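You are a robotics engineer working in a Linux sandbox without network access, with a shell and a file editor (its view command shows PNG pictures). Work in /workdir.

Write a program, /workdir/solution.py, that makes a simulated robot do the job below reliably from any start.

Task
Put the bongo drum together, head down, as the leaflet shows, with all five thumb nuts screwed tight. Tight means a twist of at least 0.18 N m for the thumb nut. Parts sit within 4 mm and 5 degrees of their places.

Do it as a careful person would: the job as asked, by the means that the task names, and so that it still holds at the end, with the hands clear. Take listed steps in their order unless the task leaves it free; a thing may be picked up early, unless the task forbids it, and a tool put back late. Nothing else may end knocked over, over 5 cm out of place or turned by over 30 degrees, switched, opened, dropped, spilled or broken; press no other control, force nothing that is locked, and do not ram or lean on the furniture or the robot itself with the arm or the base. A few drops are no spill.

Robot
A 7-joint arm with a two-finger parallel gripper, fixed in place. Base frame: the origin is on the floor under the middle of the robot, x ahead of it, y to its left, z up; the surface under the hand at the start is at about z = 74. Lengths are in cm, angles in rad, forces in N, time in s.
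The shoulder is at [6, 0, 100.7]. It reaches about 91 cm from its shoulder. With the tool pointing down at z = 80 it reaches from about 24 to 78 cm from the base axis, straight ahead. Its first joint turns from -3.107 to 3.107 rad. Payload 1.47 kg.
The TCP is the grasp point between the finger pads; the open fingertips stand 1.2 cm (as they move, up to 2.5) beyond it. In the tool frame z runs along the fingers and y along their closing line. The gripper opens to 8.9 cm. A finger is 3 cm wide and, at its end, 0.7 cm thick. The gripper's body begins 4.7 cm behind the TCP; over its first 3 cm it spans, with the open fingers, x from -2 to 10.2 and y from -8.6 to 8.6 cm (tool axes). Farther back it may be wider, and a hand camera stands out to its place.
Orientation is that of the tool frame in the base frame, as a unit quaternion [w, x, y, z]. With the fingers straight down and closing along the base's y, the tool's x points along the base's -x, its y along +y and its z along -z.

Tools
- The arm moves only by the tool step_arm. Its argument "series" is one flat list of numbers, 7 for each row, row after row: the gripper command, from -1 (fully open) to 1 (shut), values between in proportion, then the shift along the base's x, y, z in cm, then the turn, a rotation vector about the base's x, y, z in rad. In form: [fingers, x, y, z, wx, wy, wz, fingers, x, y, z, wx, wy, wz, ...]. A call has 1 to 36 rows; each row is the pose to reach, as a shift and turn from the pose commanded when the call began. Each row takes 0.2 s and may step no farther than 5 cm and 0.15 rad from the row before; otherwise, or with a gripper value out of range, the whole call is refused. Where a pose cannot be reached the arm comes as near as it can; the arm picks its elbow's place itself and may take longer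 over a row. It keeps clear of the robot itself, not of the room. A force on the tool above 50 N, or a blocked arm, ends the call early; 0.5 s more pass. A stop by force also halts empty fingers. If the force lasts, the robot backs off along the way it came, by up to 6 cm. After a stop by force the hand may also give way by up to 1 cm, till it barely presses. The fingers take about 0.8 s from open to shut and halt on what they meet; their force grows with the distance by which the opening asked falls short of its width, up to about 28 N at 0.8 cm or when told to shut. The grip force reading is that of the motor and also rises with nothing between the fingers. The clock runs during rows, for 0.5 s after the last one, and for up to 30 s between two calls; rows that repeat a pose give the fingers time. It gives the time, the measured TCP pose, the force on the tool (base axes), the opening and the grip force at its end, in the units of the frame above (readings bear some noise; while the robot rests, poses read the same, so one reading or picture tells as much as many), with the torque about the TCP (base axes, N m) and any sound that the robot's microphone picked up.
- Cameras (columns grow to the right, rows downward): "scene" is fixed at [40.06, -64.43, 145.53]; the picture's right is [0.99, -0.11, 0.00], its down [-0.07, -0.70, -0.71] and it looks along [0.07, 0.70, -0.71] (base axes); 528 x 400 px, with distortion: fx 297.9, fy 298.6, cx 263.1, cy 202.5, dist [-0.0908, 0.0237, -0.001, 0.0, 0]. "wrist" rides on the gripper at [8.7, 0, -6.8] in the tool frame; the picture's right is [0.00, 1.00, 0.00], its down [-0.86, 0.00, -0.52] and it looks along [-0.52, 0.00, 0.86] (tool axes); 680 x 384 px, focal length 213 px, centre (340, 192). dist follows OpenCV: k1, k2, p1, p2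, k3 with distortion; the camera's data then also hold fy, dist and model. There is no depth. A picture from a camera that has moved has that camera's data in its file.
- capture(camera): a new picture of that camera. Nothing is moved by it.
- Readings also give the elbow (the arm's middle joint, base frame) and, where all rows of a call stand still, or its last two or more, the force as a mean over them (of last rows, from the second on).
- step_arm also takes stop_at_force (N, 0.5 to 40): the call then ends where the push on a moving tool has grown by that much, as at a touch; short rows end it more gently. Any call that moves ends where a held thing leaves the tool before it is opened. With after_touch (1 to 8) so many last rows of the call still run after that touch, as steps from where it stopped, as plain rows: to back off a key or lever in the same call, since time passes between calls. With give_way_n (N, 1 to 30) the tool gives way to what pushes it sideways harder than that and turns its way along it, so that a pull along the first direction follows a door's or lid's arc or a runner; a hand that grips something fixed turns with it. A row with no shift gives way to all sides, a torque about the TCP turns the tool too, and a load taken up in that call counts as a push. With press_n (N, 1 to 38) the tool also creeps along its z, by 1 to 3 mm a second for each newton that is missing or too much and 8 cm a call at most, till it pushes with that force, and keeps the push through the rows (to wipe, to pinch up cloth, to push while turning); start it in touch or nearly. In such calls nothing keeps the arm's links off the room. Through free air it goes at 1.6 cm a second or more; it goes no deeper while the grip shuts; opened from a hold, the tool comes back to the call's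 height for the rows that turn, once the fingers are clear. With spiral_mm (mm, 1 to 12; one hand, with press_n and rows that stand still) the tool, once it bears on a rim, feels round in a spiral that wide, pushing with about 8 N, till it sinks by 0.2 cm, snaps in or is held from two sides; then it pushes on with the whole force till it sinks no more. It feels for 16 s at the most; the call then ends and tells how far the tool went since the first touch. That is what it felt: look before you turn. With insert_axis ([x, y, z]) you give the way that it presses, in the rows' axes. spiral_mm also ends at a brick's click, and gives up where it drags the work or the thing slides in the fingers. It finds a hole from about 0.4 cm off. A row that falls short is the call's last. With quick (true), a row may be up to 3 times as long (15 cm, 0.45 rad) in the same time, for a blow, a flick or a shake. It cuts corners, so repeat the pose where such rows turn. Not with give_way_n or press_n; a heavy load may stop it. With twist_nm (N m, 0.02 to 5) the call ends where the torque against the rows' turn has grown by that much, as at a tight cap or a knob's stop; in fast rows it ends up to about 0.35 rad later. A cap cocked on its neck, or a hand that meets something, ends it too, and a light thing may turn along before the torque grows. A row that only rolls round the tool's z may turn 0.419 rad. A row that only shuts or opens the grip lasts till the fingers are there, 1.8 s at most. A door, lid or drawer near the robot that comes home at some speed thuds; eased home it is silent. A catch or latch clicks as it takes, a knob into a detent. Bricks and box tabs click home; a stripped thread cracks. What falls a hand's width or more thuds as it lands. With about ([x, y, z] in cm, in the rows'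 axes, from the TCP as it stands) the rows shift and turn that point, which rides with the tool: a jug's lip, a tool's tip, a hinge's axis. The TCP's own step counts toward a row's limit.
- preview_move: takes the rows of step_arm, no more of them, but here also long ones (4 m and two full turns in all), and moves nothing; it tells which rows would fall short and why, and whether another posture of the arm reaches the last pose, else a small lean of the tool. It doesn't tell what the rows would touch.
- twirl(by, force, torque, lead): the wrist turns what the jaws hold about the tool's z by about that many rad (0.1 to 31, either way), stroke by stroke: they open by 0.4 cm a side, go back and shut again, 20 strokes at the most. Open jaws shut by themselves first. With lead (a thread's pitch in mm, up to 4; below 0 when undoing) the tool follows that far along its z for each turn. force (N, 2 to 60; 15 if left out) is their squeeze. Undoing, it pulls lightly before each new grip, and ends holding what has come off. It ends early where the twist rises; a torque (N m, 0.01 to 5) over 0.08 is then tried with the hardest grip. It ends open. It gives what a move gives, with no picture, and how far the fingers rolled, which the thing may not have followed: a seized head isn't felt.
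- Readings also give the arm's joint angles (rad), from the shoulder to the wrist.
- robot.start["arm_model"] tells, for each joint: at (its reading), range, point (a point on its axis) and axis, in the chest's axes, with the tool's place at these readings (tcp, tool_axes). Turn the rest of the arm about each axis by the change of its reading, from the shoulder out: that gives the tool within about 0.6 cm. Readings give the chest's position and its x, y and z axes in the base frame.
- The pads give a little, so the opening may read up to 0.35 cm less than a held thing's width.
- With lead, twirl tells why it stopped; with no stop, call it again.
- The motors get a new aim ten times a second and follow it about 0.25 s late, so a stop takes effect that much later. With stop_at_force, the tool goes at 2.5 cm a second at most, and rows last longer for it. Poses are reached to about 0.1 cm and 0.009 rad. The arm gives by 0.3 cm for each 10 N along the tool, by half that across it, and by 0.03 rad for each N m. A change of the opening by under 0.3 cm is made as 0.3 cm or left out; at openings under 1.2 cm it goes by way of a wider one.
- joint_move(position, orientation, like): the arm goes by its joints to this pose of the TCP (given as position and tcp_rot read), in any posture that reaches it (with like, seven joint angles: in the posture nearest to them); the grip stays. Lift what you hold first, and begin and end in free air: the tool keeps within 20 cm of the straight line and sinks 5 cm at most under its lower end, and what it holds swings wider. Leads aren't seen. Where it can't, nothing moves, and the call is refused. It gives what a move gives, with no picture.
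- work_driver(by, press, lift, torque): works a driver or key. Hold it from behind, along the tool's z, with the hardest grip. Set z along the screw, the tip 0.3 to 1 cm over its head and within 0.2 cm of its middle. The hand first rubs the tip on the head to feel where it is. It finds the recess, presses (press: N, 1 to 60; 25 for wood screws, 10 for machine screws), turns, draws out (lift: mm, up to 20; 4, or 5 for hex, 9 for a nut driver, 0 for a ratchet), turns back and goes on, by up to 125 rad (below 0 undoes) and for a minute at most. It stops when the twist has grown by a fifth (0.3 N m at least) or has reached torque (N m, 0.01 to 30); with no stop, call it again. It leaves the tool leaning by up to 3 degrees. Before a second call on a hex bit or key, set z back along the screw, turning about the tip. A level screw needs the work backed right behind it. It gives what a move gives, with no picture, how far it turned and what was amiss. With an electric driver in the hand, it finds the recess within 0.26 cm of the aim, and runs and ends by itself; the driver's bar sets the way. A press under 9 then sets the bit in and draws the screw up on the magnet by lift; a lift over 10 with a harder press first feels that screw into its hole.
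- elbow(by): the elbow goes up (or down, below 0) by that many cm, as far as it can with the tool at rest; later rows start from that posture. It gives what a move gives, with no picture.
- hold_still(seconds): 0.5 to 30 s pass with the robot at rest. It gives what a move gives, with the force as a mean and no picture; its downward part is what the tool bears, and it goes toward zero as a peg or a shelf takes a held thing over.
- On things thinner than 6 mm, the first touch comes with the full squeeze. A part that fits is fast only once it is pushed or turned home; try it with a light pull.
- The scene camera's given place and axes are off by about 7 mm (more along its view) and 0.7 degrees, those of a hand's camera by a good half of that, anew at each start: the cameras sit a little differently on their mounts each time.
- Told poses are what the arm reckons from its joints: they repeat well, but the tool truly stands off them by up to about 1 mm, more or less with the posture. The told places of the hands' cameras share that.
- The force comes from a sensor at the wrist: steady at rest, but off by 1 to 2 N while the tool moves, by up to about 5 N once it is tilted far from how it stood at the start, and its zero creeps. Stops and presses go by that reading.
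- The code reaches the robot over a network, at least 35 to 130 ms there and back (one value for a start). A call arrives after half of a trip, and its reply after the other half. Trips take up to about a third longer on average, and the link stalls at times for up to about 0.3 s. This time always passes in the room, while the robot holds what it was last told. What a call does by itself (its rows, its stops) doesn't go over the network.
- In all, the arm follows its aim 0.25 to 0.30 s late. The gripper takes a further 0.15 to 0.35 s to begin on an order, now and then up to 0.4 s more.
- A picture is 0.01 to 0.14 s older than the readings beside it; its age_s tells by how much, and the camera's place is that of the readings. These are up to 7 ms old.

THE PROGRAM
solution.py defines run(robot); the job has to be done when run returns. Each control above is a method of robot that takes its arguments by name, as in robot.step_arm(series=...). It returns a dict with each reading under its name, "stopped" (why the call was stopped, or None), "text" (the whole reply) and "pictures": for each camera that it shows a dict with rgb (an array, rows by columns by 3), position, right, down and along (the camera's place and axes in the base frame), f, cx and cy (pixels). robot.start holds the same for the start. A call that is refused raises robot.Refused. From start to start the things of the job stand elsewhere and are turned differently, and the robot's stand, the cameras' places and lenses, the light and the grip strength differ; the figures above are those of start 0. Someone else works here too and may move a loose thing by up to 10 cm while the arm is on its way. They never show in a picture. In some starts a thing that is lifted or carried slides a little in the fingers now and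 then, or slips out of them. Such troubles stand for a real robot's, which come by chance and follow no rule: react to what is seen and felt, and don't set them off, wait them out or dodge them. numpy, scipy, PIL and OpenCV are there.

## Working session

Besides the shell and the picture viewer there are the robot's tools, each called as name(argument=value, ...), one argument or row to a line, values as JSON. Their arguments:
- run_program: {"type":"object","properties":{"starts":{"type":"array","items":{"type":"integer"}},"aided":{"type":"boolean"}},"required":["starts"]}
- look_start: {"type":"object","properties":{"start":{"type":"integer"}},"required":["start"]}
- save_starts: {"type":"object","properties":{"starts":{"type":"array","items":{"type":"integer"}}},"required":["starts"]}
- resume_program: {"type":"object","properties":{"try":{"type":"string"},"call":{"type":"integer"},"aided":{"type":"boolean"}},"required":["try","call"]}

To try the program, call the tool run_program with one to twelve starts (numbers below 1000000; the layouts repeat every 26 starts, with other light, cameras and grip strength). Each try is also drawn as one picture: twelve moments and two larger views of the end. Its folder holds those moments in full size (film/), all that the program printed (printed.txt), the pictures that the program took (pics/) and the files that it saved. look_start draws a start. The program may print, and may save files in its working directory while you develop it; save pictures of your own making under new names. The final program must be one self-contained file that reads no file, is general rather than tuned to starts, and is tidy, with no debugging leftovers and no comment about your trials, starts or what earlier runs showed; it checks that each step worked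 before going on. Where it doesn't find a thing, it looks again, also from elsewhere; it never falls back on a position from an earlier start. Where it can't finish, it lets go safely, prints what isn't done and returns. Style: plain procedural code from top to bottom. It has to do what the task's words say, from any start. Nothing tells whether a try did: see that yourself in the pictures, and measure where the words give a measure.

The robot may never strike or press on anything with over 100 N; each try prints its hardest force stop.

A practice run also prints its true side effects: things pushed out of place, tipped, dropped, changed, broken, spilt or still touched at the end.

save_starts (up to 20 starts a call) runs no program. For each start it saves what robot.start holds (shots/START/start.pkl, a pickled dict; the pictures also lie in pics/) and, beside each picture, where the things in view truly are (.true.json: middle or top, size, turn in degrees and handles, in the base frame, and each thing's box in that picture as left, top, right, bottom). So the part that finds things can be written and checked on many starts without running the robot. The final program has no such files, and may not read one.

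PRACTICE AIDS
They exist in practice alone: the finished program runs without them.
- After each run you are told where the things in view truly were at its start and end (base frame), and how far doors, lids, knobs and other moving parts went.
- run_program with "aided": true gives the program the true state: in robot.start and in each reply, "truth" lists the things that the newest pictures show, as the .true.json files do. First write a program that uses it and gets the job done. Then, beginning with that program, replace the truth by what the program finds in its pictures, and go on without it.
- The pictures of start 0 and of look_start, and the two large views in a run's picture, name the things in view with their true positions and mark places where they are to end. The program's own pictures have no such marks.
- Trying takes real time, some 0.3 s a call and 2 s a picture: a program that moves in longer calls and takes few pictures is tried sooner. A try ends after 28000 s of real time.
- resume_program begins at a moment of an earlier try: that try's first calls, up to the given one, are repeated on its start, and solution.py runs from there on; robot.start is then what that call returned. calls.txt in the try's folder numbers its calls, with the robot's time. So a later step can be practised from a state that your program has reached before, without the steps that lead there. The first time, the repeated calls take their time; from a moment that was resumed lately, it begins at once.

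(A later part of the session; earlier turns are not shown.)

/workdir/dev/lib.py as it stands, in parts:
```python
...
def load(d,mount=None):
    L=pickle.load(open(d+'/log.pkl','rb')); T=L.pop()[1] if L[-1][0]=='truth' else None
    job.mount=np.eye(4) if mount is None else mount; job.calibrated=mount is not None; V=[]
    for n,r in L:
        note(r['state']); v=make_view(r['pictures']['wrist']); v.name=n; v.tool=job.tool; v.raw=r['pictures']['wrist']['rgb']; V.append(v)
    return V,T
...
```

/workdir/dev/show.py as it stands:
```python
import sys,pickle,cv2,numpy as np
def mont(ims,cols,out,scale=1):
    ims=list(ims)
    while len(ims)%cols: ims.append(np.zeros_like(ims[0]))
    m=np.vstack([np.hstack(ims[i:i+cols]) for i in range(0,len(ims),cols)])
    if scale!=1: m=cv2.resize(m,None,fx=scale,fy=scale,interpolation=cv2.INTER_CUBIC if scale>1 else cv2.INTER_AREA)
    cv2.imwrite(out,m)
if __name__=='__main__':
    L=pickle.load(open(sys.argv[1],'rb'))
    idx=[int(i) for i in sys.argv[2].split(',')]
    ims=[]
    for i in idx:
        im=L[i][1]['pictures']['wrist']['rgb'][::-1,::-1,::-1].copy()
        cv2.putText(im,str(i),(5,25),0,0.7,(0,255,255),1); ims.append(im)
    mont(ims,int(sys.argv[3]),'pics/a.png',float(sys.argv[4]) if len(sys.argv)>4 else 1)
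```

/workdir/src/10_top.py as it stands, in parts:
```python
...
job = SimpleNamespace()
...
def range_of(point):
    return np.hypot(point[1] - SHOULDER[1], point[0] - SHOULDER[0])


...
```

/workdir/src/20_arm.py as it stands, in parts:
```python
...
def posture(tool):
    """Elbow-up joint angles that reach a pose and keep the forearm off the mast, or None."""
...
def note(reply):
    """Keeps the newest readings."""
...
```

View /workdir/pics/a.png

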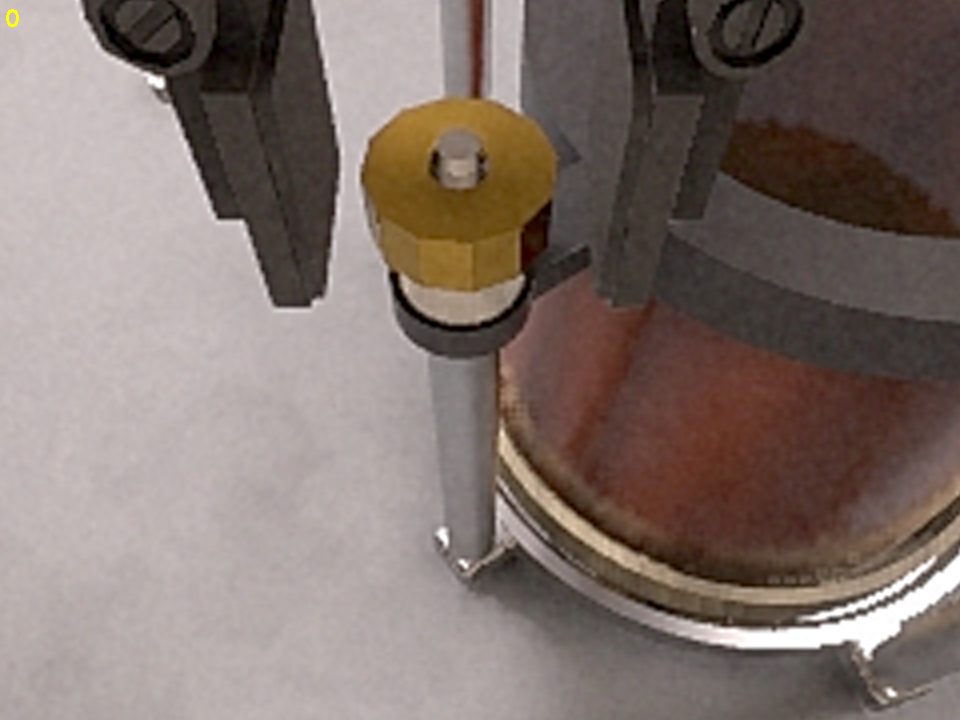

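run_program(
  starts=[1,4,7,8,9,11,13,15,16,19],
  aided=true,
)

```text
start 1: the program ran to its end; ended at 1399 s after 395 calls; force stops 0; side effects: none; picture: runs/013_start1/film.png
truly, at the start (base frame, cm): drum hoop middle [32.8, 34.9, 82.4], turned -138.0 degrees; drum head middle [12.3, 50.4, 74.9], turned -38.0 degrees; drum shell middle [29.2, 74.7, 80.2], turned 179.0 degrees; bottom ring middle [63.2, 22.2, 74.9], turned -44.0 degrees; lug spacer middle [45.6, 5.8, 74.4], turned -161.0 degrees; lug spacer middle [43.1, 2.2, 74.4], turned 157.0 degrees; lug spacer middle [50.9, 1.2, 74.4], turned -179.0 degrees; lug spacer middle [53.5, 11.0, 74.4], turned 146.0 degrees; lug spacer middle [63.7, -3.3, 74.4], turned -6.0 degrees; thumb nut middle [43.6, 13.3, 74.7], turned 123.0 degrees; thumb nut middle [60.9, -12.4, 74.7], turned -140.0 degrees; thumb nut middle [51.9, 41.8, 74.7], turned 6.0 degrees; thumb nut middle [68.4, 2.0, 74.7], turned 52.0 degrees; thumb nut middle [59.2, 3.3, 74.7], turned 15.0 degrees
truly, at the end (base frame, cm): drum hoop middle [32.8, 34.7, 82.4], turned -138.0 degrees; drum head middle [32.2, 35.5, 75.5], turned 138.0 degrees; drum shell middle [32.1, 35.5, 81.1], turned 110.0 degrees; bottom ring middle [33.1, 35.7, 87.1], turned -66.0 degrees; lug spacer middle [27.0, 26.5, 88.5], turned -170.0 degrees; lug spacer middle [22.2, 37.6, 88.5], turned 32.0 degrees; thumb nut middle [41.8, 39.5, 89.7], turned 134.0 degrees; thumb nut middle [27.0, 26.4, 89.7], turned 144.0 degrees; thumb nut middle [22.1, 37.6, 89.7], turned 29.0 degrees; thumb nut middle [31.2, 45.7, 89.7], turned -45.0 degrees; thumb nut middle [39.2, 27.6, 89.7], turned 38.0 degrees

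start 4: the program ran to its end; ended at 245 s after 158 calls; force stops 0; side effects: bongo spacer1 is still touched; picture: runs/013_start4/film.png
truly, at the start (base frame, cm): drum hoop middle [48.8, -11.3, 82.4], turned 94.0 degrees; drum head middle [28.7, 15.1, 74.9], turned -143.0 degrees; drum shell middle [52.9, 19.5, 80.2], turned -88.0 degrees; bottom ring middle [48.5, -35.5, 74.9], turned -90.0 degrees; lug spacer middle [31.8, -17.2, 74.4], turned 18.0 degrees; lug spacer middle [23.0, -1.8, 74.4], turned -86.0 degrees; lug spacer middle [30.6, -57.6, 74.4], turned 168.0 degrees; lug spacer middle [23.0, -28.4, 74.4], turned 12.0 degrees; lug spacer middle [33.0, -38.3, 74.4], turned -134.0 degrees; thumb nut middle [23.4, -22.9, 74.7], turned 97.0 degrees; thumb nut middle [34.2, -4.9, 74.7], turned -172.0 degrees; thumb nut middle [34.1, -30.2, 74.7], turned 145.0 degrees; thumb nut middle [30.1, -43.6, 74.7], turned -130.0 degrees; thumb nut middle [24.9, -9.3, 74.7], turned -97.0 degrees
truly, at the end (base frame, cm): drum hoop middle [48.9, -11.2, 82.4], turned 94.0 degrees; drum head middle [49.6, -11.3, 75.5], turned 138.0 degrees; drum shell middle [49.7, -11.2, 81.1], turned -145.0 degrees; bottom ring middle [50.5, -10.4, 87.1], turned -50.0 degrees; lug spacer middle [52.8, 19.5, 93.6], turned -177.0 degrees; thumb nut middle [23.4, -22.9, 74.7], turned 97.0 degrees; thumb nut middle [34.2, -4.9, 74.7], turned -172.0 degrees; thumb nut middle [34.1, -30.2, 74.7], turned 145.0 degrees; thumb nut middle [30.1, -43.6, 74.7], turned -130.0 degrees; thumb nut middle [24.9, -9.3, 74.7], turned -97.0 degrees
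truly, parts that move: card box lid flap turns from 90 (shut) to 0 (open) degrees: 0 at the start, 0 to 0 on the way, 0 at the end
Trouble: it found no way there; nothing moved
Trouble: it found no way there; nothing moved
Trouble: it found no way there; nothing moved
Trouble: it found no way there; nothing moved
Trouble: it found no way there; nothing moved
Trouble: it found no way there; nothing moved
Not done: fitting spacer 1, fitting spacer 2, fitting spacer 3, fitting spacer 4, fitting spacer 5, fitting nut 1, fitting nut 3, fitting nut 5, fitting nut 2, fitting nut 4, checking nut 1, checking nut 3, checking nut 5, checking nut 2, checking nut 4

  File "solution.py", line 256, in swing_to
    return note(job.robot.joint_move(position=tool[:3, 3].tolist(), orientation=[w, x, y, z],
                ~~~~~~~~~~~~~~~~~~~~^^^^^^^^^^^^^^^^^^^^^^^^^^^^^^^^^^^^^^^^^^^^^^^^^^^^^^^^^
                                     like=angles.tolist()))
                                     ^^^^^^^^^^^^^^^^^^^^^
  File "solution.py", line 1155, in call
    try: r=getattr(s.r,name)(**k)
           ~~~~~~~~~~~~~~~~~^^^^^
           ~~~~~~~~~~~~^^
Refused: it found no way there; nothing moved

start 7: the program ran to its end; ended at 168 s after 106 calls; force stops 0; side effects: bongo head is still touched; picture: runs/013_start7/film.png
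truly, at the start (base frame, cm): drum hoop middle [6.2, 46.0, 82.4], turned 1.0 degrees; drum head middle [-23.2, 35.4, 74.9], turned -113.0 degrees; drum shell middle [-19.9, 57.5, 80.2], turned 175.0 degrees; bottom ring middle [31.1, 52.2, 74.9], turned 1.0 degrees; lug spacer middle [33.5, 33.4, 74.4], turned -116.0 degrees; lug spacer middle [55.6, 33.5, 74.4], turned 32.0 degrees; lug spacer middle [45.0, 28.8, 74.4], turned -121.0 degrees; lug spacer middle [46.0, 46.1, 74.4], turned -144.0 degrees; lug spacer middle [40.6, 32.3, 74.4], turned -163.0 degrees; thumb nut middle [5.7, 62.6, 74.7], turned 70.0 degrees; thumb nut middle [21.2, 33.1, 74.7], turned 21.0 degrees; thumb nut middle [0.1, 31.2, 74.7], turned 145.0 degrees; thumb nut middle [55.9, 39.9, 74.7], turned -11.0 degrees; thumb nut middle [28.4, 29.5, 74.7], turned -152.0 degrees; leaflet middle [11.9, 78.2, 87.3], turned -5.0 degrees
truly, at the end (base frame, cm): drum hoop middle [6.2, 46.0, 82.4], turned 1.0 degrees; drum head middle [6.3, 45.1, 93.5], turned 149.0 degrees; drum shell middle [-19.9, 57.5, 80.2], turned 175.0 degrees; bottom ring middle [31.1, 52.2, 74.9], turned 1.0 degrees; lug spacer middle [33.5, 33.4, 74.4], turned -116.0 degrees; lug spacer middle [55.6, 33.5, 74.4], turned 32.0 degrees; lug spacer middle [45.0, 28.8, 74.4], turned -121.0 degrees; lug spacer middle [46.0, 46.1, 74.4], turned -144.0 degrees; lug spacer middle [40.6, 32.3, 74.4], turned -163.0 degrees; thumb nut middle [5.7, 62.6, 74.7], turned 70.0 degrees; thumb nut middle [21.2, 33.1, 74.7], turned 21.0 degrees; thumb nut middle [0.1, 31.2, 74.7], turned 145.0 degrees; thumb nut middle [55.9, 39.9, 74.7], turned -11.0 degrees; thumb nut middle [28.4, 29.5, 74.7], turned -152.0 degrees; leaflet middle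 [11.9, 78.2, 87.3], turned -5.0 degrees
TROUBLE 58 the head has slipped from the fingers
Trouble: the head has slipped from the fingers
Trouble: it found no way there; nothing moved
Trouble: it found no way there; nothing moved
Trouble: it found no way there; nothing moved
Trouble: it found no way there; nothing moved
Trouble: it found no way there; nothing moved
Not done: fitting the head, fitting the shell, fitting the ring, fitting spacer 1, fitting spacer 2, fitting spacer 3, fitting spacer 4, fitting spacer 5, fitting nut 1, fitting nut 3, fitting nut 5, fitting nut 2, fitting nut 4, checking nut 1, checking nut 3, checking nut 5, checking nut 2, checking nut 4

  File "solution.py", line 256, in swing_to
    return note(job.robot.joint_move(position=tool[:3, 3].tolist(), orientation=[w, x, y, z],
                ~~~~~~~~~~~~~~~~~~~~^^^^^^^^^^^^^^^^^^^^^^^^^^^^^^^^^^^^^^^^^^^^^^^^^^^^^^^^^
                                     like=angles.tolist()))
                                     ^^^^^^^^^^^^^^^^^^^^^
  File "solution.py", line 1155, in call
    try: r=getattr(s.r,name)(**k)
           ~~~~~~~~~~~~~~~~~^^^^^
           ~~~~~~~~~~~~^^
Refused: it found no way there; nothing moved

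start 8: the program ran to its end; ended at 323 s after 196 calls; force stops 0; side effects: none; picture: runs/013_start8/film.png
truly, at the start (base frame, cm): drum hoop middle [11.0, 62.0, 82.4], turned -102.0 degrees; drum head middle [-19.5, 47.2, 74.9], turned -5.0 degrees; drum shell middle [-18.7, 68.3, 80.2], turned -85.0 degrees; bottom ring middle [41.7, 62.5, 74.9], turned -91.0 degrees; lug spacer middle [-5.6, 39.5, 74.4], turned -140.0 degrees; lug spacer middle [26.3, 53.6, 74.4], turned 108.0 degrees; lug spacer middle [39.1, 41.1, 74.4], turned -112.0 degrees; lug spacer middle [49.9, 36.2, 74.4], turned -104.0 degrees; lug spacer middle [51.9, 46.6, 74.4], turned 50.0 degrees; thumb nut middle [22.1, 44.5, 74.7], turned -149.0 degrees; thumb nut middle [60.1, 55.7, 74.7], turned 34.0 degrees; thumb nut middle [34.1, 40.4, 74.7], turned 107.0 degrees; thumb nut middle [42.4, 48.2, 74.7], turned -89.0 degrees; thumb nut middle [7.5, 41.3, 74.7], turned -75.0 degrees
truly, at the end (base frame, cm): drum hoop middle [10.6, 58.2, 82.4], turned -105.0 degrees; drum head middle [9.8, 58.4, 75.5], turned -104.0 degrees; drum shell middle [-18.7, 68.3, 80.2], turned -85.0 degrees; bottom ring middle [41.7, 62.5, 74.9], turned -91.0 degrees; lug spacer middle [-5.6, 39.5, 74.4], turned -140.0 degrees; lug spacer middle [26.3, 53.6, 74.4], turned 108.0 degrees; lug spacer middle [39.1, 41.1, 74.4], turned -112.0 degrees; lug spacer middle [49.9, 36.2, 74.4], turned -104.0 degrees; lug spacer middle [51.9, 46.6, 74.4], turned 50.0 degrees; thumb nut middle [22.1, 44.5, 74.7], turned -149.0 degrees; thumb nut middle [60.1, 55.7, 74.7], turned 34.0 degrees; thumb nut middle [34.1, 40.4, 74.7], turned 107.0 degrees; thumb nut middle [42.4, 48.2, 74.7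], turned -89.0 degrees; thumb nut middle [7.5, 41.3, 74.7], turned -75.0 degrees; leaflet middle [-4.1, 88.7, 87.3], turned 0.0 degrees
TROUBLE 80 the drum isn't where it was
Trouble: the drum isn't where it was
TROUBLE 122 the drum isn't where it was
Trouble: the drum isn't where it was
TROUBLE 181 the hand didn't get to its place
Trouble: the hand didn't get to its place
TROUBLE 184 the hand didn't get to its place
Trouble: the hand didn't get to its place
TROUBLE 187 the hand didn't get to its place
Trouble: the hand didn't get to its place
TROUBLE 190 the hand didn't get to its place
Trouble: the hand didn't get to its place
TROUBLE 193 the hand didn't get to its place
Trouble: the hand didn't get to its place
TROUBLE 196 the hand didn't get to its place
Trouble: the hand didn't get to its place
Not done: fitting the shell, fitting the ring, fitting spacer 1, fitting spacer 2, fitting spacer 3, fitting spacer 4, fitting spacer 5, fitting nut 1, fitting nut 3, fitting nut 5, fitting nut 2, fitting nut 4, checking nut 1, checking nut 3, checking nut 5, checking nut 2, checking nut 4

start 9: the program ran to its end; ended at 1712 s after 591 calls; force stops 0; side effects: none; picture: runs/013_start9/film.png
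truly, at the start (base frame, cm): drum hoop middle [24.0, 52.8, 82.4], turned 0.0 degrees; drum head middle [-2.1, 45.9, 74.9], turned -40.0 degrees; drum shell middle [-7.5, 70.5, 80.2], turned 179.0 degrees; bottom ring middle [61.8, 56.7, 74.9], turned 177.0 degrees; lug spacer middle [38.6, 33.6, 74.4], turned -107.0 degrees; lug spacer middle [31.0, 30.9, 74.4], turned 164.0 degrees; lug spacer middle [42.7, 60.1, 74.4], turned -14.0 degrees; lug spacer middle [42.8, 48.8, 74.4], turned -66.0 degrees; lug spacer middle [58.0, 41.6, 74.4], turned 0.0 degrees; thumb nut middle [39.2, 38.1, 74.7], turned 162.0 degrees; thumb nut middle [31.0, 67.6, 74.7], turned 98.0 degrees; thumb nut middle [29.9, 37.2, 74.7], turned -54.0 degrees; thumb nut middle [39.1, 55.9, 74.7], turned 93.0 degrees; thumb nut middle [70.3, 41.1, 74.7], turned 155.0 degrees
truly, at the end (base frame, cm): drum hoop middle [23.8, 52.0, 82.4], turned -6.0 degrees; drum head middle [23.8, 51.3, 75.5], turned -108.0 degrees; drum shell middle [23.7, 51.2, 81.1], turned 151.0 degrees; bottom ring middle [24.3, 50.3, 87.1], turned -150.0 degrees; lug spacer middle [29.0, 42.3, 88.5], turned -134.0 degrees; lug spacer middle [14.2, 55.4, 88.5], turned 13.0 degrees; lug spacer middle [49.0, 52.1, 74.4], turned -65.0 degrees; lug spacer middle [16.9, 43.5, 88.5], turned -43.0 degrees; thumb nut middle [33.9, 53.4, 89.7], turned 157.0 degrees; thumb nut middle [14.2, 55.4, 89.7], turned 19.0 degrees; thumb nut middle [29.0, 42.2, 89.7], turned -66.0 degrees; thumb nut middle [24.7, 61.6, 89.7], turned 2.0 degrees; thumb nut middle [16.8, 43.4, 89.7], turned -144.0 degrees; leaflet middle [34.2, 83.0, 87.3], turned -2.0 degrees
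the nut doesn't sit right
TROUBLE 526 the drum isn't where it was
Trouble: the drum isn't where it was

start 11: the program ran to its end; ended at 265 s after 142 calls; force stops 0; side effects: none; picture: runs/013_start11/film.png
truly, at the start (base frame, cm): drum hoop middle [51.7, 29.4, 82.4], turned -46.0 degrees; drum head middle [23.4, 43.1, 74.9], turned -144.0 degrees; drum shell middle [42.6, 52.2, 80.2], turned 133.0 degrees; bottom ring middle [73.5, 16.2, 74.9], turned -45.0 degrees; lug spacer middle [48.4, 12.7, 74.4], turned 44.0 degrees; lug spacer middle [63.5, 5.2, 74.4], turned 139.0 degrees; lug spacer middle [59.1, 11.4, 74.4], turned -12.0 degrees; lug spacer middle [39.2, 19.6, 74.4], turned -103.0 degrees; lug spacer middle [42.9, 15.5, 74.4], turned 53.0 degrees; thumb nut middle [88.7, 5.4, 74.7], turned 170.0 degrees; thumb nut middle [63.4, 39.9, 74.7], turned -8.0 degrees; thumb nut middle [71.0, -2.3, 74.7], turned 36.0 degrees; thumb nut middle [68.5, -12.7, 74.7], turned -63.0 degrees; thumb nut middle [52.0, 7.0, 74.7], turned -94.0 degrees
truly, at the end (base frame, cm): drum hoop middle [51.0, 31.8, 82.4], turned -53.0 degrees; drum head middle [23.2, 43.1, 74.9], turned -145.0 degrees; drum shell middle [42.6, 52.2, 80.2], turned 133.0 degrees; bottom ring middle [73.5, 16.2, 74.9], turned -45.0 degrees; lug spacer middle [48.4, 12.7, 74.4], turned 44.0 degrees; lug spacer middle [63.5, 5.2, 74.4], turned 139.0 degrees; lug spacer middle [59.1, 11.4, 74.4], turned -12.0 degrees; lug spacer middle [39.2, 19.6, 74.4], turned -103.0 degrees; lug spacer middle [42.9, 15.5, 74.4], turned 53.0 degrees; thumb nut middle [88.7, 5.4, 74.7], turned 170.0 degrees; thumb nut middle [63.4, 39.9, 74.7], turned -8.0 degrees;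 thumb nut middle [71.0, -2.3, 74.7], turned 36.0 degrees; thumb nut middle [68.5, -12.7, 74.7], turned -63.0 degrees; thumb nut middle [52.0, 7.0, 74.7], turned -94.0 degrees
TROUBLE 60 the drum isn't where it was
Trouble: the drum isn't where it was
TROUBLE 120 the drum isn't where it was
Trouble: the drum isn't where it was
TROUBLE 125 something lies where the head was to be put down
Trouble: something lies where the head was to be put down
TROUBLE 130 something lies where the head was to be put down
Trouble: something lies where the head was to be put down
TROUBLE 135 something lies where the head was to be put down
Trouble: something lies where the head was to be put down
TROUBLE 140 something lies where the head was to be put down
Trouble: something lies where the head was to be put down
Not done: fitting the head, fitting the shell, fitting the ring, fitting spacer 1, fitting spacer 2, fitting spacer 3, fitting spacer 4, fitting spacer 5, fitting nut 1, fitting nut 3, fitting nut 5, fitting nut 2, fitting nut 4, checking nut 1, checking nut 3, checking nut 5, checking nut 2, checking nut 4
TROUBLE 142 the head has slipped from the fingers
  travel(above if within_reach(above) is None else within_reach(above))
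    ~~~~~~^^^^^^^^^^^^^^^^^^^^^^^^^^^^^^^^^^^^^^^^^^^^^^^^^^^^^^^^^^^^^^^
  File "solution.py", line 235, in travel
    reply = move(goal, **options)
  File "solution.py", line 226, in move
    reply = run_rows([np.r_[tool[:3, 3] - job.tool[:3, 3], turn_between(job.tool, tool)]
                      for tool in poses[first:first + 20]], **options)
  File "solution.py", line 201, in run_rows
    return note(job.robot.step_arm(series=series, **options))
  File "solution.py", line 194, in note
    raise Trouble(f"the {job.dropped.kind} has slipped from the fingers")
<run_path>.Trouble: the head has slipped from the fingers

start 13: the program ran to its end; ended at 1542 s after 483 calls; force stops 0; side effects: none; picture: runs/013_start13/film.png
truly, at the start (base frame, cm): drum hoop middle [12.4, 56.2, 82.4], turned -1.0 degrees; drum head middle [-9.5, 46.8, 74.9], turned 0.0 degrees; drum shell middle [-10.6, 66.4, 80.2], turned -103.0 degrees; bottom ring middle [40.5, 63.5, 74.9], turned 0.0 degrees; lug spacer middle [63.9, 47.2, 74.4], turned -89.0 degrees; lug spacer middle [57.8, 50.6, 74.4], turned -161.0 degrees; lug spacer middle [8.5, 41.9, 74.4], turned -10.0 degrees; lug spacer middle [35.1, 44.1, 74.4], turned -46.0 degrees; lug spacer middle [56.2, 68.8, 74.4], turned 72.0 degrees; thumb nut middle [26.8, 46.4, 74.7], turned 1.0 degrees; thumb nut middle [39.8, 47.5, 74.7], turned -11.0 degrees; thumb nut middle [25.0, 69.9, 74.7], turned 93.0 degrees; thumb nut middle [45.7, 49.6, 74.7], turned 3.0 degrees; thumb nut middle [50.9, 47.1, 74.7], turned -165.0 degrees
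truly, at the end (base frame, cm): drum hoop middle [12.4, 56.5, 82.4], turned -3.0 degrees; drum head middle [12.2, 55.6, 75.5], turned 95.0 degrees; drum shell middle [12.3, 55.7, 81.1], turned -121.0 degrees; bottom ring middle [12.4, 56.8, 87.1], turned -3.0 degrees; lug spacer middle [18.0, 46.9, 88.5], turned -85.0 degrees; lug spacer middle [22.3, 58.4, 88.5], turned -7.0 degrees; lug spacer middle [5.8, 47.7, 88.5], turned 110.0 degrees; thumb nut middle [22.4, 58.4, 89.7], turned 37.0 degrees; thumb nut middle [18.0, 47.0, 89.7], turned 8.0 degrees; thumb nut middle [2.6, 59.4, 89.7], turned -175.0 degrees; thumb nut middle [5.8, 47.6, 89.7], turned 28.0 degrees; thumb nut middle [12.9, 66.1, 89.7], turned -79.0 degrees; leaflet middle [14.6, 86.9, 87.3], turned 0.0 degrees

start 15: the program ran to its end; ended at 96 s after 71 calls; force stops 0; side effects: bongo head is still touched; picture: runs/013_start15/film.png
truly, at the start (base frame, cm): drum hoop middle [44.1, -4.6, 82.4], turned -87.0 degrees; drum head middle [29.0, 21.7, 74.9], turned -22.0 degrees; drum shell middle [51.3, 24.3, 80.2], turned -177.0 degrees; bottom ring middle [49.4, -28.8, 74.9], turned -90.0 degrees; lug spacer middle [22.1, -10.4, 74.4], turned 2.0 degrees; lug spacer middle [32.1, -39.9, 74.4], turned -114.0 degrees; lug spacer middle [27.0, 3.5, 74.4], turned 121.0 degrees; lug spacer middle [34.7, -34.5, 74.4], turned -18.0 degrees; lug spacer middle [23.0, -46.5, 74.4], turned 37.0 degrees; thumb nut middle [58.9, 4.1, 74.7], turned 78.0 degrees; thumb nut middle [27.8, -12.4, 74.7], turned 165.0 degrees; thumb nut middle [32.3, -28.8, 74.7], turned -139.0 degrees; thumb nut middle [28.1, -18.1, 74.7], turned -32.0 degrees; thumb nut middle [35.7, -48.3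, 74.7], turned 28.0 degrees
truly, at the end (base frame, cm): drum hoop middle [44.1, -4.6, 82.4], turned -87.0 degrees; drum head middle [43.4, -4.8, 93.4], turned -156.0 degrees; drum shell middle [51.3, 24.3, 80.2], turned -177.0 degrees; bottom ring middle [49.4, -28.8, 74.9], turned -90.0 degrees; lug spacer middle [22.1, -10.4, 74.4], turned 2.0 degrees; lug spacer middle [32.1, -39.9, 74.4], turned -114.0 degrees; lug spacer middle [27.0, 3.5, 74.4], turned 121.0 degrees; lug spacer middle [34.7, -34.5, 74.4], turned -18.0 degrees; lug spacer middle [23.0, -46.5, 74.4], turned 37.0 degrees; thumb nut middle [58.9, 4.1, 74.7], turned 78.0 degrees; thumb nut middle [27.8, -12.4, 74.7], turned 165.0 degrees; thumb nut middle [32.3, -28.8, 74.7], turned -139.0 degrees; thumb nut middle [28.1, -18.1, 74.7], turned -32.0 degrees; thumb nut middle [35.7, -48.3, 74.7], turned 28.0 degrees; leaflet middle [74.8, -12.0, 87.3], turned -88.0 degrees
Trouble: it found no way there; nothing moved
Trouble: it found no way there; nothing moved
Trouble: it found no way there; nothing moved
Trouble: it found no way there; nothing moved
Trouble: it found no way there; nothing moved
Trouble: it found no way there; nothing moved
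Not done: fitting the head, fitting the shell, fitting the ring, fitting spacer 1, fitting spacer 2, fitting spacer 3, fitting spacer 4, fitting spacer 5, fitting nut 1, fitting nut 3, fitting nut 5, fitting nut 2, fitting nut 4, checking nut 1, checking nut 3, checking nut 5, checking nut 2, checking nut 4

  File "solution.py", line 256, in swing_to
    return note(job.robot.joint_move(position=tool[:3, 3].tolist(), orientation=[w, x, y, z],
                ~~~~~~~~~~~~~~~~~~~~^^^^^^^^^^^^^^^^^^^^^^^^^^^^^^^^^^^^^^^^^^^^^^^^^^^^^^^^^
                                     like=angles.tolist()))
                                     ^^^^^^^^^^^^^^^^^^^^^
  File "solution.py", line 1155, in call
    try: r=getattr(s.r,name)(**k)
           ~~~~~~~~~~~~~~~~~^^^^^
           ~~~~~~~~~~~~^^
Refused: it found no way there; nothing moved

start 16: the program ran to its end; ended at 1574 s after 493 calls; force stops 0; side effects: none; picture: runs/013_start16/film.png
truly, at the start (base frame, cm): drum hoop middle [46.1, 38.8, 82.4], turned -38.0 degrees; drum head middle [21.9, 51.4, 74.9], turned 152.0 degrees; drum shell middle [35.7, 69.0, 80.2], turned 27.0 degrees; bottom ring middle [82.8, 16.3, 74.9], turned 26.0 degrees; lug spacer middle [59.0, -1.6, 74.4], turned 9.0 degrees; lug spacer middle [48.0, 15.6, 74.4], turned 139.0 degrees; lug spacer middle [31.2, 23.4, 74.4], turned -143.0 degrees; lug spacer middle [46.4, 9.2, 74.4], turned -108.0 degrees; lug spacer middle [68.8, 4.5, 74.4], turned 66.0 degrees; thumb nut middle [16.4, 34.4, 74.7], turned -139.0 degrees; thumb nut middle [42.5, 17.2, 74.7], turned -161.0 degrees; thumb nut middle [51.9, 22.2, 74.7], turned -26.0 degrees; thumb nut middle [54.2, 15.8, 74.7], turned -93.0 degrees; thumb nut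 middle [78.5, -6.3, 74.7], turned -176.0 degrees
truly, at the end (base frame, cm): drum hoop middle [45.4, 39.2, 82.4], turned -36.0 degrees; drum head middle [45.1, 38.5, 75.5], turned 89.0 degrees; drum shell middle [45.1, 38.6, 81.1], turned 23.0 degrees; bottom ring middle [43.9, 38.3, 87.1], turned 108.0 degrees; lug spacer middle [39.0, 47.0, 88.5], turned 65.0 degrees; lug spacer middle [51.2, 46.9, 88.5], turned -74.0 degrees; lug spacer middle [35.1, 35.5, 88.5], turned 109.0 degrees; thumb nut middle [51.1, 46.9, 89.7], turned 179.0 degrees; thumb nut middle [54.8, 35.3, 89.7], turned -164.0 degrees; thumb nut middle [44.9, 28.2, 89.7], turned -5.0 degrees; thumb nut middle [38.9, 47.0, 89.7], turned -133.0 degrees; thumb nut middle [35.0, 35.4, 89.7], turned -136.0 degrees; leaflet middle [67.5, 52.8, 87.3], turned -47.0 degrees
TROUBLE 291 the fingers missed the nut
Trouble: the fingers missed the nut
the nut doesn't sit right
TROUBLE 377 the drum isn't where it was
Trouble: the drum isn't where it was

start 19: the program ran to its end; ended at 433 s after 286 calls; force stops 0; side effects: bongo spacer0 is still touched; picture: runs/013_start19/film.png
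truly, at the start (base frame, cm): drum hoop middle [59.5, 31.5, 82.4], turned -39.0 degrees; drum head middle [24.5, 39.7, 74.9], turned 127.0 degrees; drum shell middle [41.0, 52.6, 80.2], turned 59.0 degrees; bottom ring middle [88.0, 6.7, 74.9], turned -102.0 degrees; lug spacer middle [43.3, 25.0, 74.4], turned -121.0 degrees; lug spacer middle [37.0, 31.4, 74.4], turned -79.0 degrees; lug spacer middle [37.8, 23.8, 74.4], turned -54.0 degrees; lug spacer middle [72.0, -4.7, 74.4], turned 84.0 degrees; lug spacer middle [75.2, -16.4, 74.4], turned 9.0 degrees; thumb nut middle [55.6, 11.5, 74.7], turned -117.0 degrees; thumb nut middle [60.6, 8.8, 74.7], turned -39.0 degrees; thumb nut middle [71.7, 18.1, 74.7], turned -122.0 degrees; thumb nut middle [49.2, 8.1, 74.7], turned 97.0 degrees; thumb nut middle [50.6, 17.2, 74.7], turned -94.0 degrees
truly, at the end (base frame, cm): drum hoop middle [56.6, 30.0, 82.4], turned -36.0 degrees; drum head middle [56.2, 29.2, 75.5], turned 133.0 degrees; drum shell middle [56.1, 29.3, 81.1], turned 56.0 degrees; bottom ring middle [56.7, 30.1, 87.1], turned -36.0 degrees; lug spacer middle [43.4, 25.1, 93.6], turned -130.0 degrees; lug spacer middle [50.1, 37.7, 88.5], turned -80.0 degrees; lug spacer middle [66.1, 26.1, 88.5], turned -13.0 degrees; lug spacer middle [62.3, 37.7, 88.5], turned 118.0 degrees; lug spacer middle [46.3, 26.1, 88.5], turned -83.0 degrees; thumb nut middle [55.6, 11.5, 74.7], turned -117.0 degrees; thumb nut middle [60.6, 8.8, 74.7], turned -39.0 degrees; thumb nut middle [71.7, 18.1, 74.7], turned -122.0 degrees; thumb nut middle [49.2, 8.1, 74.7], turned 97.0 degrees; thumb nut middle [50.6, 17.2, 74.7], turned -94.0 degrees
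TROUBLE 110 the drum isn't where it was
Trouble: the drum isn't where it was
TROUBLE 115 something lies where the shell was to be put down
Trouble: something lies where the shell was to be put down
Trouble: it found no way there; nothing moved
Trouble: it found no way there; nothing moved
Trouble: it found no way there; nothing moved
Trouble: it found no way there; nothing moved
Trouble: it found no way there; nothing moved
Trouble: it found no way there; nothing moved
Not done: fitting spacer 5, fitting nut 1, fitting nut 3, fitting nut 5, fitting nut 2, fitting nut 4, checking nut 1, checking nut 3, checking nut 5, checking nut 2, checking nut 4
```

```bash
cd /workdir
awk 'NR%12==1' /tmp/mem.log | head -20; head -1 runs/013_start1/out.txt; for s in 4 7 15 19; do echo "== $s"; grep -m1 -B7 REFUSED runs/013_start$s/out.txt | cut -c1-260; done
```

```text
11:44:58 Mem: 3984 356 3415 13 432 3628 0.90 1
11:48:58 Mem: 3984 1627 2081 13 498 2357 1.22 17
11:52:58 Mem: 3984 1017 2836 13 355 2967 0.28 9
11:56:58 Mem: 3984 1001 3014 13 183 2982 0.00 9
12:00:59 Mem: 3984 991 3047 13 138 2992 0.00 9
12:04:59 Mem: 3984 982 3062 13 127 3001 0.02 9
12:08:59 Mem: 3984 984 3064 13 119 3000 0.00 9
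12:13:00 Mem: 3984 995 3051 13 124 2989 0.00 9
12:17:00 Mem: 3984 989 3059 13 117 2994 0.00 9
12:21:00 Mem: 3984 990 3057 13 122 2994 0.12 9
12:25:00 Mem: 3984 993 3056 13 118 2991 0.01 9
12:29:01 Mem: 3984 999 3047 13 122 2984 0.00 9
12:33:01 Mem: 3984 1052 2990 13 131 2932 0.03 9
12:37:01 Mem: 3984 523 3488 13 192 3460 0.08 4
12:41:02 Mem: 3984 287 3767 13 106 3697 0.03 1
12:45:02 Mem: 3984 279 3795 13 67 3704 0.00 1
12:49:02 Mem: 3984 276 3799 13 65 3708 0.00 1
host vm 3378 /workdir/runs/013_start1 MemTotal:        4080368 kB
== 4
139 step_ >take>close_on>set_fingers  t 226.7 [23.07, -1.79, 76.93] F [0.2, -0.1, 0.2] T [0.0, 0.01, 0.02] w 1.84 q3 1.546  
140 step_ ut_on_stud>fetch>take>move  t 228.2 [22.99, -1.82, 80.93] F [0.1, -0.3, -0.2] T [0.03, 0.0, 0.01] w 1.84 q3 1.74  
141 PIC 47 tud>fetch>take>check_hold>look
      fit spacer 1 at [23.   -1.82 77.99] tilt [-0.17 -0.02] d [ 0.01 -0.01 -0.01] [-0.02 -0.02  0.02] agree [ 0.64 52.  ] hold [-1.16  0.01  2.7 ]
142 step_ own>carry_over>travel>move  t 230.3 [23.03, -1.8, 95.08] F [0.2, -0.1, -0.1] T [0.0, 0.01, 0.02] w 1.84 q3 2.248  
143 joint carry_over>travel>swing_to  t 231.8 [23.08, -1.82, 95.03] F [0.2, 0.0, 0.0] T [-0.02, 0.0, 0.02] w 1.84 q3 2.478  
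144 step_ own>carry_over>travel>move  t 236.0 [52.81, 19.34, 95.12] F [0.2, -0.3, -0.1] T [0.03, 0.0, 0.04] w 1.84 q3 2.599  
145 joint_move REFUSED it found no way there; nothing moved
== 7
89 step_ ke>close_on>feel_down>move {'stop_at_force': 4.0} t 152.6 [-14.28, 39.63, 77.36] F [0.0, 0.0, 0.1] T [-0.01, 0.0, 0.01] w 2.99 q3 0.887  
90 step_ >take>close_on>set_fingers  t 154.0 [-14.28, 39.63, 77.36] F [0.0, 0.1, 0.4] T [-0.01, -0.02, 0.01] w 0.69 q3 0.887  
91 step_ t_big_part>fetch>take>move  t 155.4 [-14.27, 39.61, 81.36] F [-0.1, 0.0, -0.6] T [0.02, -0.06, 0.0] w 0.69 q3 1.107  
92 PIC 33 art>fetch>take>check_hold>look
      fit head 1 at [-21.67  36.19  78.05] tilt [-0.13 -0.06] d [ 0.06 -0.08  0.06] [-0.03 -0.07  0.42] agree [  0.8 117. ] hold [-0.13 -8.15  3.3 ]
93 step_ art>carry_over>travel>move  t 157.6 [-14.33, 39.64, 95.4] F [-0.1, 0.2, -0.5] T [-0.01, -0.07, 0.01] w 0.69 q3 2.047  
94 step_ art>carry_over>travel>move  t 161.2 [8.39, 37.31, 95.43] F [-0.1, 0.1, -0.3] T [-0.07, -0.03, 0.02] w 0.69 q3 2.358  
95 joint_move REFUSED it found no way there; nothing moved
== 15
52 step_ ke>close_on>feel_down>move {'stop_at_force': 4.0} t 79.3 [36.26, 17.74, 77.38] F [0.2, 0.0, 0.0] T [-0.01, 0.02, 0.01] w 3.04 q3 -0.105  
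53 step_ >take>close_on>set_fingers  t 80.7 [36.26, 17.74, 77.38] F [0.1, 0.1, 0.0] T [0.06, 0.01, -0.02] w 0.67 q3 -0.105  
54 step_ t_big_part>fetch>take>move  t 82.1 [36.24, 17.74, 81.42] F [0.2, -0.1, -0.9] T [-0.01, -0.02, 0.0] w 0.67 q3 -0.098  
55 PIC 23 art>fetch>take>check_hold>look
      fit head 1 at [29.16 21.66 78.09] tilt [-0.23  0.1 ] d [ 0.13 -0.05  0.08] [ 0.04 -0.01 -0.09] agree [  0.82 119.  ] hold [-0.12 -8.09  3.33]
56 step_ art>carry_over>travel>move  t 84.1 [36.23, 17.72, 95.39] F [0.0, 0.1, -0.9] T [-0.04, -0.06, -0.01] w 0.67 q3 -0.098  
57 step_ art>carry_over>travel>move  t 88.5 [35.61, -7.19, 95.39] F [0.2, 0.2, -0.8] T [-0.05, 0.08, 0.0] w 0.67 q3 0.141  
58 joint_move REFUSED it found no way there; nothing moved
== 19
268 step_ d>fetch>take>close_on>move  t 418.3 [42.59, 24.68, 80.03] F [0.0, 0.3, -0.4] T [-0.02, -0.03, -0.04] w 3.76 q3 2.058  
269 step_ ke>close_on>feel_down>move {'stop_at_force': 4.0} t 420.5 [42.56, 24.6, 76.84] F [-0.1, -0.2, -0.1] T [0.02, -0.02, 0.0] w 3.76 q3 2.189  
270 step_ >take>close_on>set_fingers  t 421.9 [42.56, 24.59, 76.84] F [-0.1, -0.3, -0.2] T [0.05, -0.03, 0.02] w 1.88 q3 2.189  
271 step_ ut_on_stud>fetch>take>move  t 423.3 [42.54, 24.55, 80.82] F [0.0, 0.0, -0.6] T [0.03, -0.06, -0.02] w 1.88 q3 2.025  
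272 PIC 81 tud>fetch>take>check_hold>look
      fit spacer 1 at [43.37 25.   78.08] tilt [-0.41 -0.22] d [0.11 0.06 0.1 ] [ 0.22 -0.41  0.  ] agree [ 0.82 43.  ] hold [-1.32  0.    2.58]
273 step_ own>carry_over>travel>move  t 425.2 [42.62, 24.6, 94.81] F [0.0, -0.2, -0.3] T [0.02, -0.03, -0.01] w 1.88 q3 0.337  
274 joint_move REFUSED it found no way there; nothing moved
```

```bash
cd /workdir && cat > dev/q.py <<'E'
from lib import *
job.robot=SimpleNamespace(start=pickle.load(open('shots/%d/start.pkl'%(int(sys.argv[1].split('start')[1])%26),'rb')))
L=pickle.load(open(sys.argv[1]+'/log.pkl','rb'))
for i in range(int(sys.argv[2]),min(len(L),int(sys.argv[3]))):
    e=L[i]; note(e['state']); a=posture(job.tool)
    print(i,e['n'],e['where'][-22:],job.tool[:3,3].round(0),'r',range_of(job.tool[:3,3]).round(0),np.round(e['state']['joint angles'],2),e['state']['elbow'],'plan',None if a is None else a.round(2))
E
python dev/q.py runs/013_start4 40 50; echo; python dev/q.py runs/013_start7 18 36;  echo; python dev/q.py runs/013_start15 18 26; echo; python dev/q.py runs/013_start19 74 83; python -c "
import pickle;print(pickle.load(open('/workdir/shots/0/start.pkl','rb'))['arm_model']['range'])"
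```

```text
40 113 ine_up>check_hold>look [ 45. -15.  95.] r 42.0 [-0.38 -0.15  0.    2.26  0.    1.02  0.5 ] [6.88, -0.3, 130.5] plan [-0.37 -0.15 -0.    2.26 -0.    1.02  0.5 ]
41 115 ine_up>check_hold>look [ 45. -15.  95.] r 42.0 [-0.37 -0.12  0.01  2.22 -0.02  1.07  0.51] [7.6, -0.61, 130.38] plan [-0.37 -0.12  0.    2.22 -0.02  1.07  0.51]
42 119 ine_up>check_hold>look [ 45. -15.  94.] r 42.0 [-0.37 -0.08  0.    2.2  -0.03  1.09  0.5 ] [8.6, -1.0, 130.32] plan [-0.36 -0.08  0.    2.2  -0.03  1.09  0.5 ]
43 127 _drum>views_round>look [ 50. -11.  96.] r 45.0 [-0.36 -0.05  0.1   2.12  0.    1.07  2.09] [9.7, -0.8, 130.2] plan [-0.25 -0.05  0.    2.12 -0.    1.07  2.1 ]
44 129 _drum>views_round>look [ 50. -11.  96.] r 45.0 [-0.29 -0.05  0.04  2.12  0.    1.08 -0.  ] [9.61, -0.91, 130.2] plan [-0.25 -0.05  0.    2.12 -0.    1.08  0.  ]
45 131 _drum>views_round>look [ 50. -11.  96.] r 45.0 [-0.23 -0.05 -0.02  2.12  0.    1.08 -2.1 ] [9.7, -1.01, 130.2] plan [-0.25 -0.05 -0.    2.12  0.    1.08 -2.1 ]
46 136 >close_on>confirm>look [23. -2. 81.] r 17.0 [-2.47  1.43  1.75  2.93 -0.96  1.49 -1.64] [-13.27, -22.11, 105.7] plan [ 0.01 -0.59 -0.5   3.02 -0.01  0.97 -2.43]
47 141 h>take>check_hold>look [23. -2. 81.] r 17.0 [-2.46  1.45  1.74  2.92 -0.97  1.51 -1.63] [-13.2, -22.31, 105.0] plan [ 0.01 -0.58 -0.5   3.02 -0.01  0.97 -2.44]

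18 41 urvey>views_round>look [ 7. 45. 96.] r 45.0 [ 1.37 -0.05  0.19  2.12  0.01  1.08 -0.79] [5.8, 3.88, 130.19] plan [ 1.56 -0.05  0.    2.11 -0.    1.08 -0.79]
19 43 urvey>views_round>look [ 7. 45. 96.] r 45.0 [ 1.29 -0.05  0.26  2.11  0.02  1.08  0.78] [5.71, 3.9, 130.21] plan [ 1.56 -0.05 -0.    2.11  0.    1.08  0.79]
20 45 urvey>views_round>look [ 7. 45. 96.] r 45.0 [ 1.22 -0.05  0.33  2.11  0.02  1.07  2.34] [5.61, 4.01, 130.19] plan [ 1.56 -0.04  0.    2.11 -0.    1.07  2.36]
21 50 >close_on>confirm>look [-16.  39.  96.] r 44.0 [ 0.03  0.34  2.13  2.27 -0.38  0.94  0.33] [13.09, 4.62, 129.2] plan [ 0.    0.33  2.15  2.28 -0.36  0.94  0.32]
22 52 >close_on>confirm>look [-16.  39.  81.] r 45.0 [ 0.93  0.27  1.12  2.44 -0.52  0.5   0.42] [8.21, 10.89, 128.3] plan [ 0.9   0.29  1.15  2.43 -0.57  0.51  0.46]
23 57 h>take>check_hold>look [-16.  39.  81.] r 44.0 [ 0.93  0.27  1.12  2.43 -0.51  0.5   0.41] [8.2, 10.8, 128.29] plan [ 0.89  0.29  1.16  2.43 -0.55  0.51  0.44]
24 64 cover>views_round>look [-16.  39.  96.] r 44.0 [ 0.3   0.28  1.87  2.13 -0.3   1.11  2.59] [10.79, 6.69, 129.28] plan [ 0.33  0.3   1.86  2.13 -0.32  1.12  2.61]
25 66 cover>views_round>look [-16.  39.  96.] r 44.0 [ 0.52  0.63  1.8   2.11 -0.65  1.26  1.29] [17.6, 12.61, 125.0] plan [ 0.32  0.3   1.87  2.14 -0.32  1.11  1.03]
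26 69 cover>views_round>look [-16.  39.  96.] r 44.0 [ 0.33  0.31  1.86  2.14 -0.33  1.12 -0.52] [11.48, 7.2, 129.01] plan [ 0.32  0.3   1.86  2.14 -0.32  1.11 -0.53]
27 72 cover>views_round>look [-16.  39.  96.] r 44.0 [ 0.35  0.33  1.84  2.13 -0.35  1.12 -2.08] [11.9, 7.61, 128.9] plan [ 0.32  0.3   1.86  2.14 -0.32  1.11 -2.11]
28 75 _drum>views_round>look [ 6. 45. 96.] r 45.0 [ 1.24 -0.05  0.32  2.12  0.01  1.08 -2.11] [5.61, 3.88, 130.21] plan [ 1.57 -0.05  0.    2.12 -0.    1.07 -2.09]
29 78 _drum>views_round>look [ 6. 45. 96.] r 45.0 [ 1.43 -0.05  0.13  2.12  0.    1.07 -0.  ] [5.8, 3.79, 130.2] plan [ 1.57 -0.05  0.    2.12 -0.    1.07  0.  ]
30 80 _drum>views_round>look [ 6. 45. 96.] r 45.0 [ 1.32 -0.05  0.24  2.12  0.01  1.07  2.09] [5.71, 3.8, 130.2] plan [ 1.57 -0.05 -0.    2.12  0.    1.07  2.09]
31 85 >close_on>confirm>look [-14.  40.  96.] r 45.0 [-0.02  0.33  2.13  2.27 -0.36  0.93  0.28] [13.0, 4.29, 129.31] plan [-0.02  0.33  2.13  2.27 -0.35  0.93  0.27]
32 87 >close_on>confirm>look [-14.  40.  81.] r 45.0 [ 0.9   0.26  1.11  2.44 -0.5   0.5   0.36] [8.5, 10.69, 128.4] plan [ 0.85  0.29  1.15  2.43 -0.55  0.51  0.4 ]
33 92 h>take>check_hold>look [-14.  40.  81.] r 44.0 [ 0.9   0.26  1.11  2.44 -0.5   0.5   0.36] [8.38, 10.6, 128.39] plan [ 0.85  0.29  1.15  2.43 -0.56  0.51  0.41]

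18 39 urvey>views_round>look [43. -5. 96.] r 38.0 [-0.28 -0.31  0.15  2.38  0.05  1.07 -0.83] [2.39, 1.89, 130.22] plan [-0.12 -0.31 -0.    2.38  0.    1.07 -0.79]
19 42 urvey>views_round>look [43. -5. 96.] r 38.0 [-0.12 -0.3   0.    2.37  0.    1.08  0.78] [2.42, 0.39, 130.19] plan [-0.12 -0.3   0.    2.37 -0.    1.08  0.78]
20 44 urvey>views_round>look [43. -5. 96.] r 38.0 [-0.34 -0.31  0.2   2.38  0.07  1.07  2.3 ] [2.41, 2.32, 130.2] plan [-0.12 -0.31  0.    2.38 -0.    1.07  2.36]
21 48 >close_on>confirm>look [36. 18. 96.] r 35.0 [ 0.56 -0.49 -0.07  2.56  0.05  0.96 -0.62] [-1.6, -5.29, 129.01] plan [ 0.52 -0.49 -0.03  2.56  0.08  0.96 -0.65]
22 50 >close_on>confirm>look [36. 18. 81.] r 35.0 [ 0.61 -0.16 -0.1   2.77  0.15  0.42 -0.72] [6.58, -0.19, 130.49] plan [ 0.51 -0.16 -0.    2.77  0.19  0.43 -0.76]
23 55 h>take>check_hold>look [36. 18. 81.] r 35.0 [ 0.6  -0.16 -0.1   2.76  0.15  0.43 -0.73] [6.61, -0.2, 130.5] plan [ 0.52 -0.16 -0.    2.76  0.18  0.43 -0.75]

74 240 ine_up>check_hold>look [50. 38. 95.] r 58.0 [ 0.75  0.4  -0.04  1.57  0.01  1.19 -0.01] [18.21, 10.89, 125.61] plan [ 0.71  0.4   0.    1.56 -0.01  1.19  0.  ]
75 245 fit_spacer>look [50. 38. 96.] r 58.0 [ 0.77  0.41 -0.08  1.52  0.04  1.25 -0.02] [18.1, 11.2, 125.51] plan [ 0.71  0.41 -0.    1.52  0.    1.25 -0.  ]
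76 249 >close_on>confirm>look [ 75. -16.  81.] r 71.0 [-0.18  1.11 -0.14  0.8   0.13  1.24 -2.08] [33.99, -5.7, 109.2] plan [-0.23  1.1  -0.    0.8   0.    1.24 -2.04]
77 254 h>take>check_hold>look [ 75. -16.  81.] r 71.0 [-0.18  1.12 -0.12  0.78  0.12  1.25 -2.09] [34.02, -5.79, 108.89] plan [-0.23  1.11 -0.    0.78  0.    1.24 -2.04]
78 257 ine_up>check_hold>look [46. 26. 95.] r 48.0 [ 0.6   0.06 -0.03  2.03 -0.    1.06  0.04] [11.89, 3.9, 129.61] plan [ 0.57  0.06  0.    2.03 -0.01  1.06  0.04]
79 262 fit_spacer>look [46. 26. 96.] r 48.0 [ 0.59  0.04 -0.02  2.01  0.    1.09  0.02] [11.5, 3.59, 129.71] plan [ 0.57  0.04 -0.    2.01  0.    1.09  0.03]
80 267 >close_on>confirm>look [43. 25. 81.] r 44.0 [-1.48 -0.63  2.02  2.82 -0.39 -0.88  0.75] [9.11, 19.49, 123.03] plan [ 0.54  0.32  0.16  2.84  0.22 -0.83 -0.07]
81 272 h>take>check_hold>look [43. 25. 81.] r 44.0 [-1.48 -0.64  2.02  2.82 -0.39 -0.88  0.76] [9.0, 19.62, 122.89] plan [ 0.53  0.32  0.17  2.84  0.24 -0.83 -0.07]
[[-3.05433, 3.05433], [-2.02458, 2.05949], [-3.05433, 3.05433], [-0.05236, 3.15905], [-3.05433, 3.05433], [-1.65806, 3.10669], [-3.05433, 3.05433]]
```

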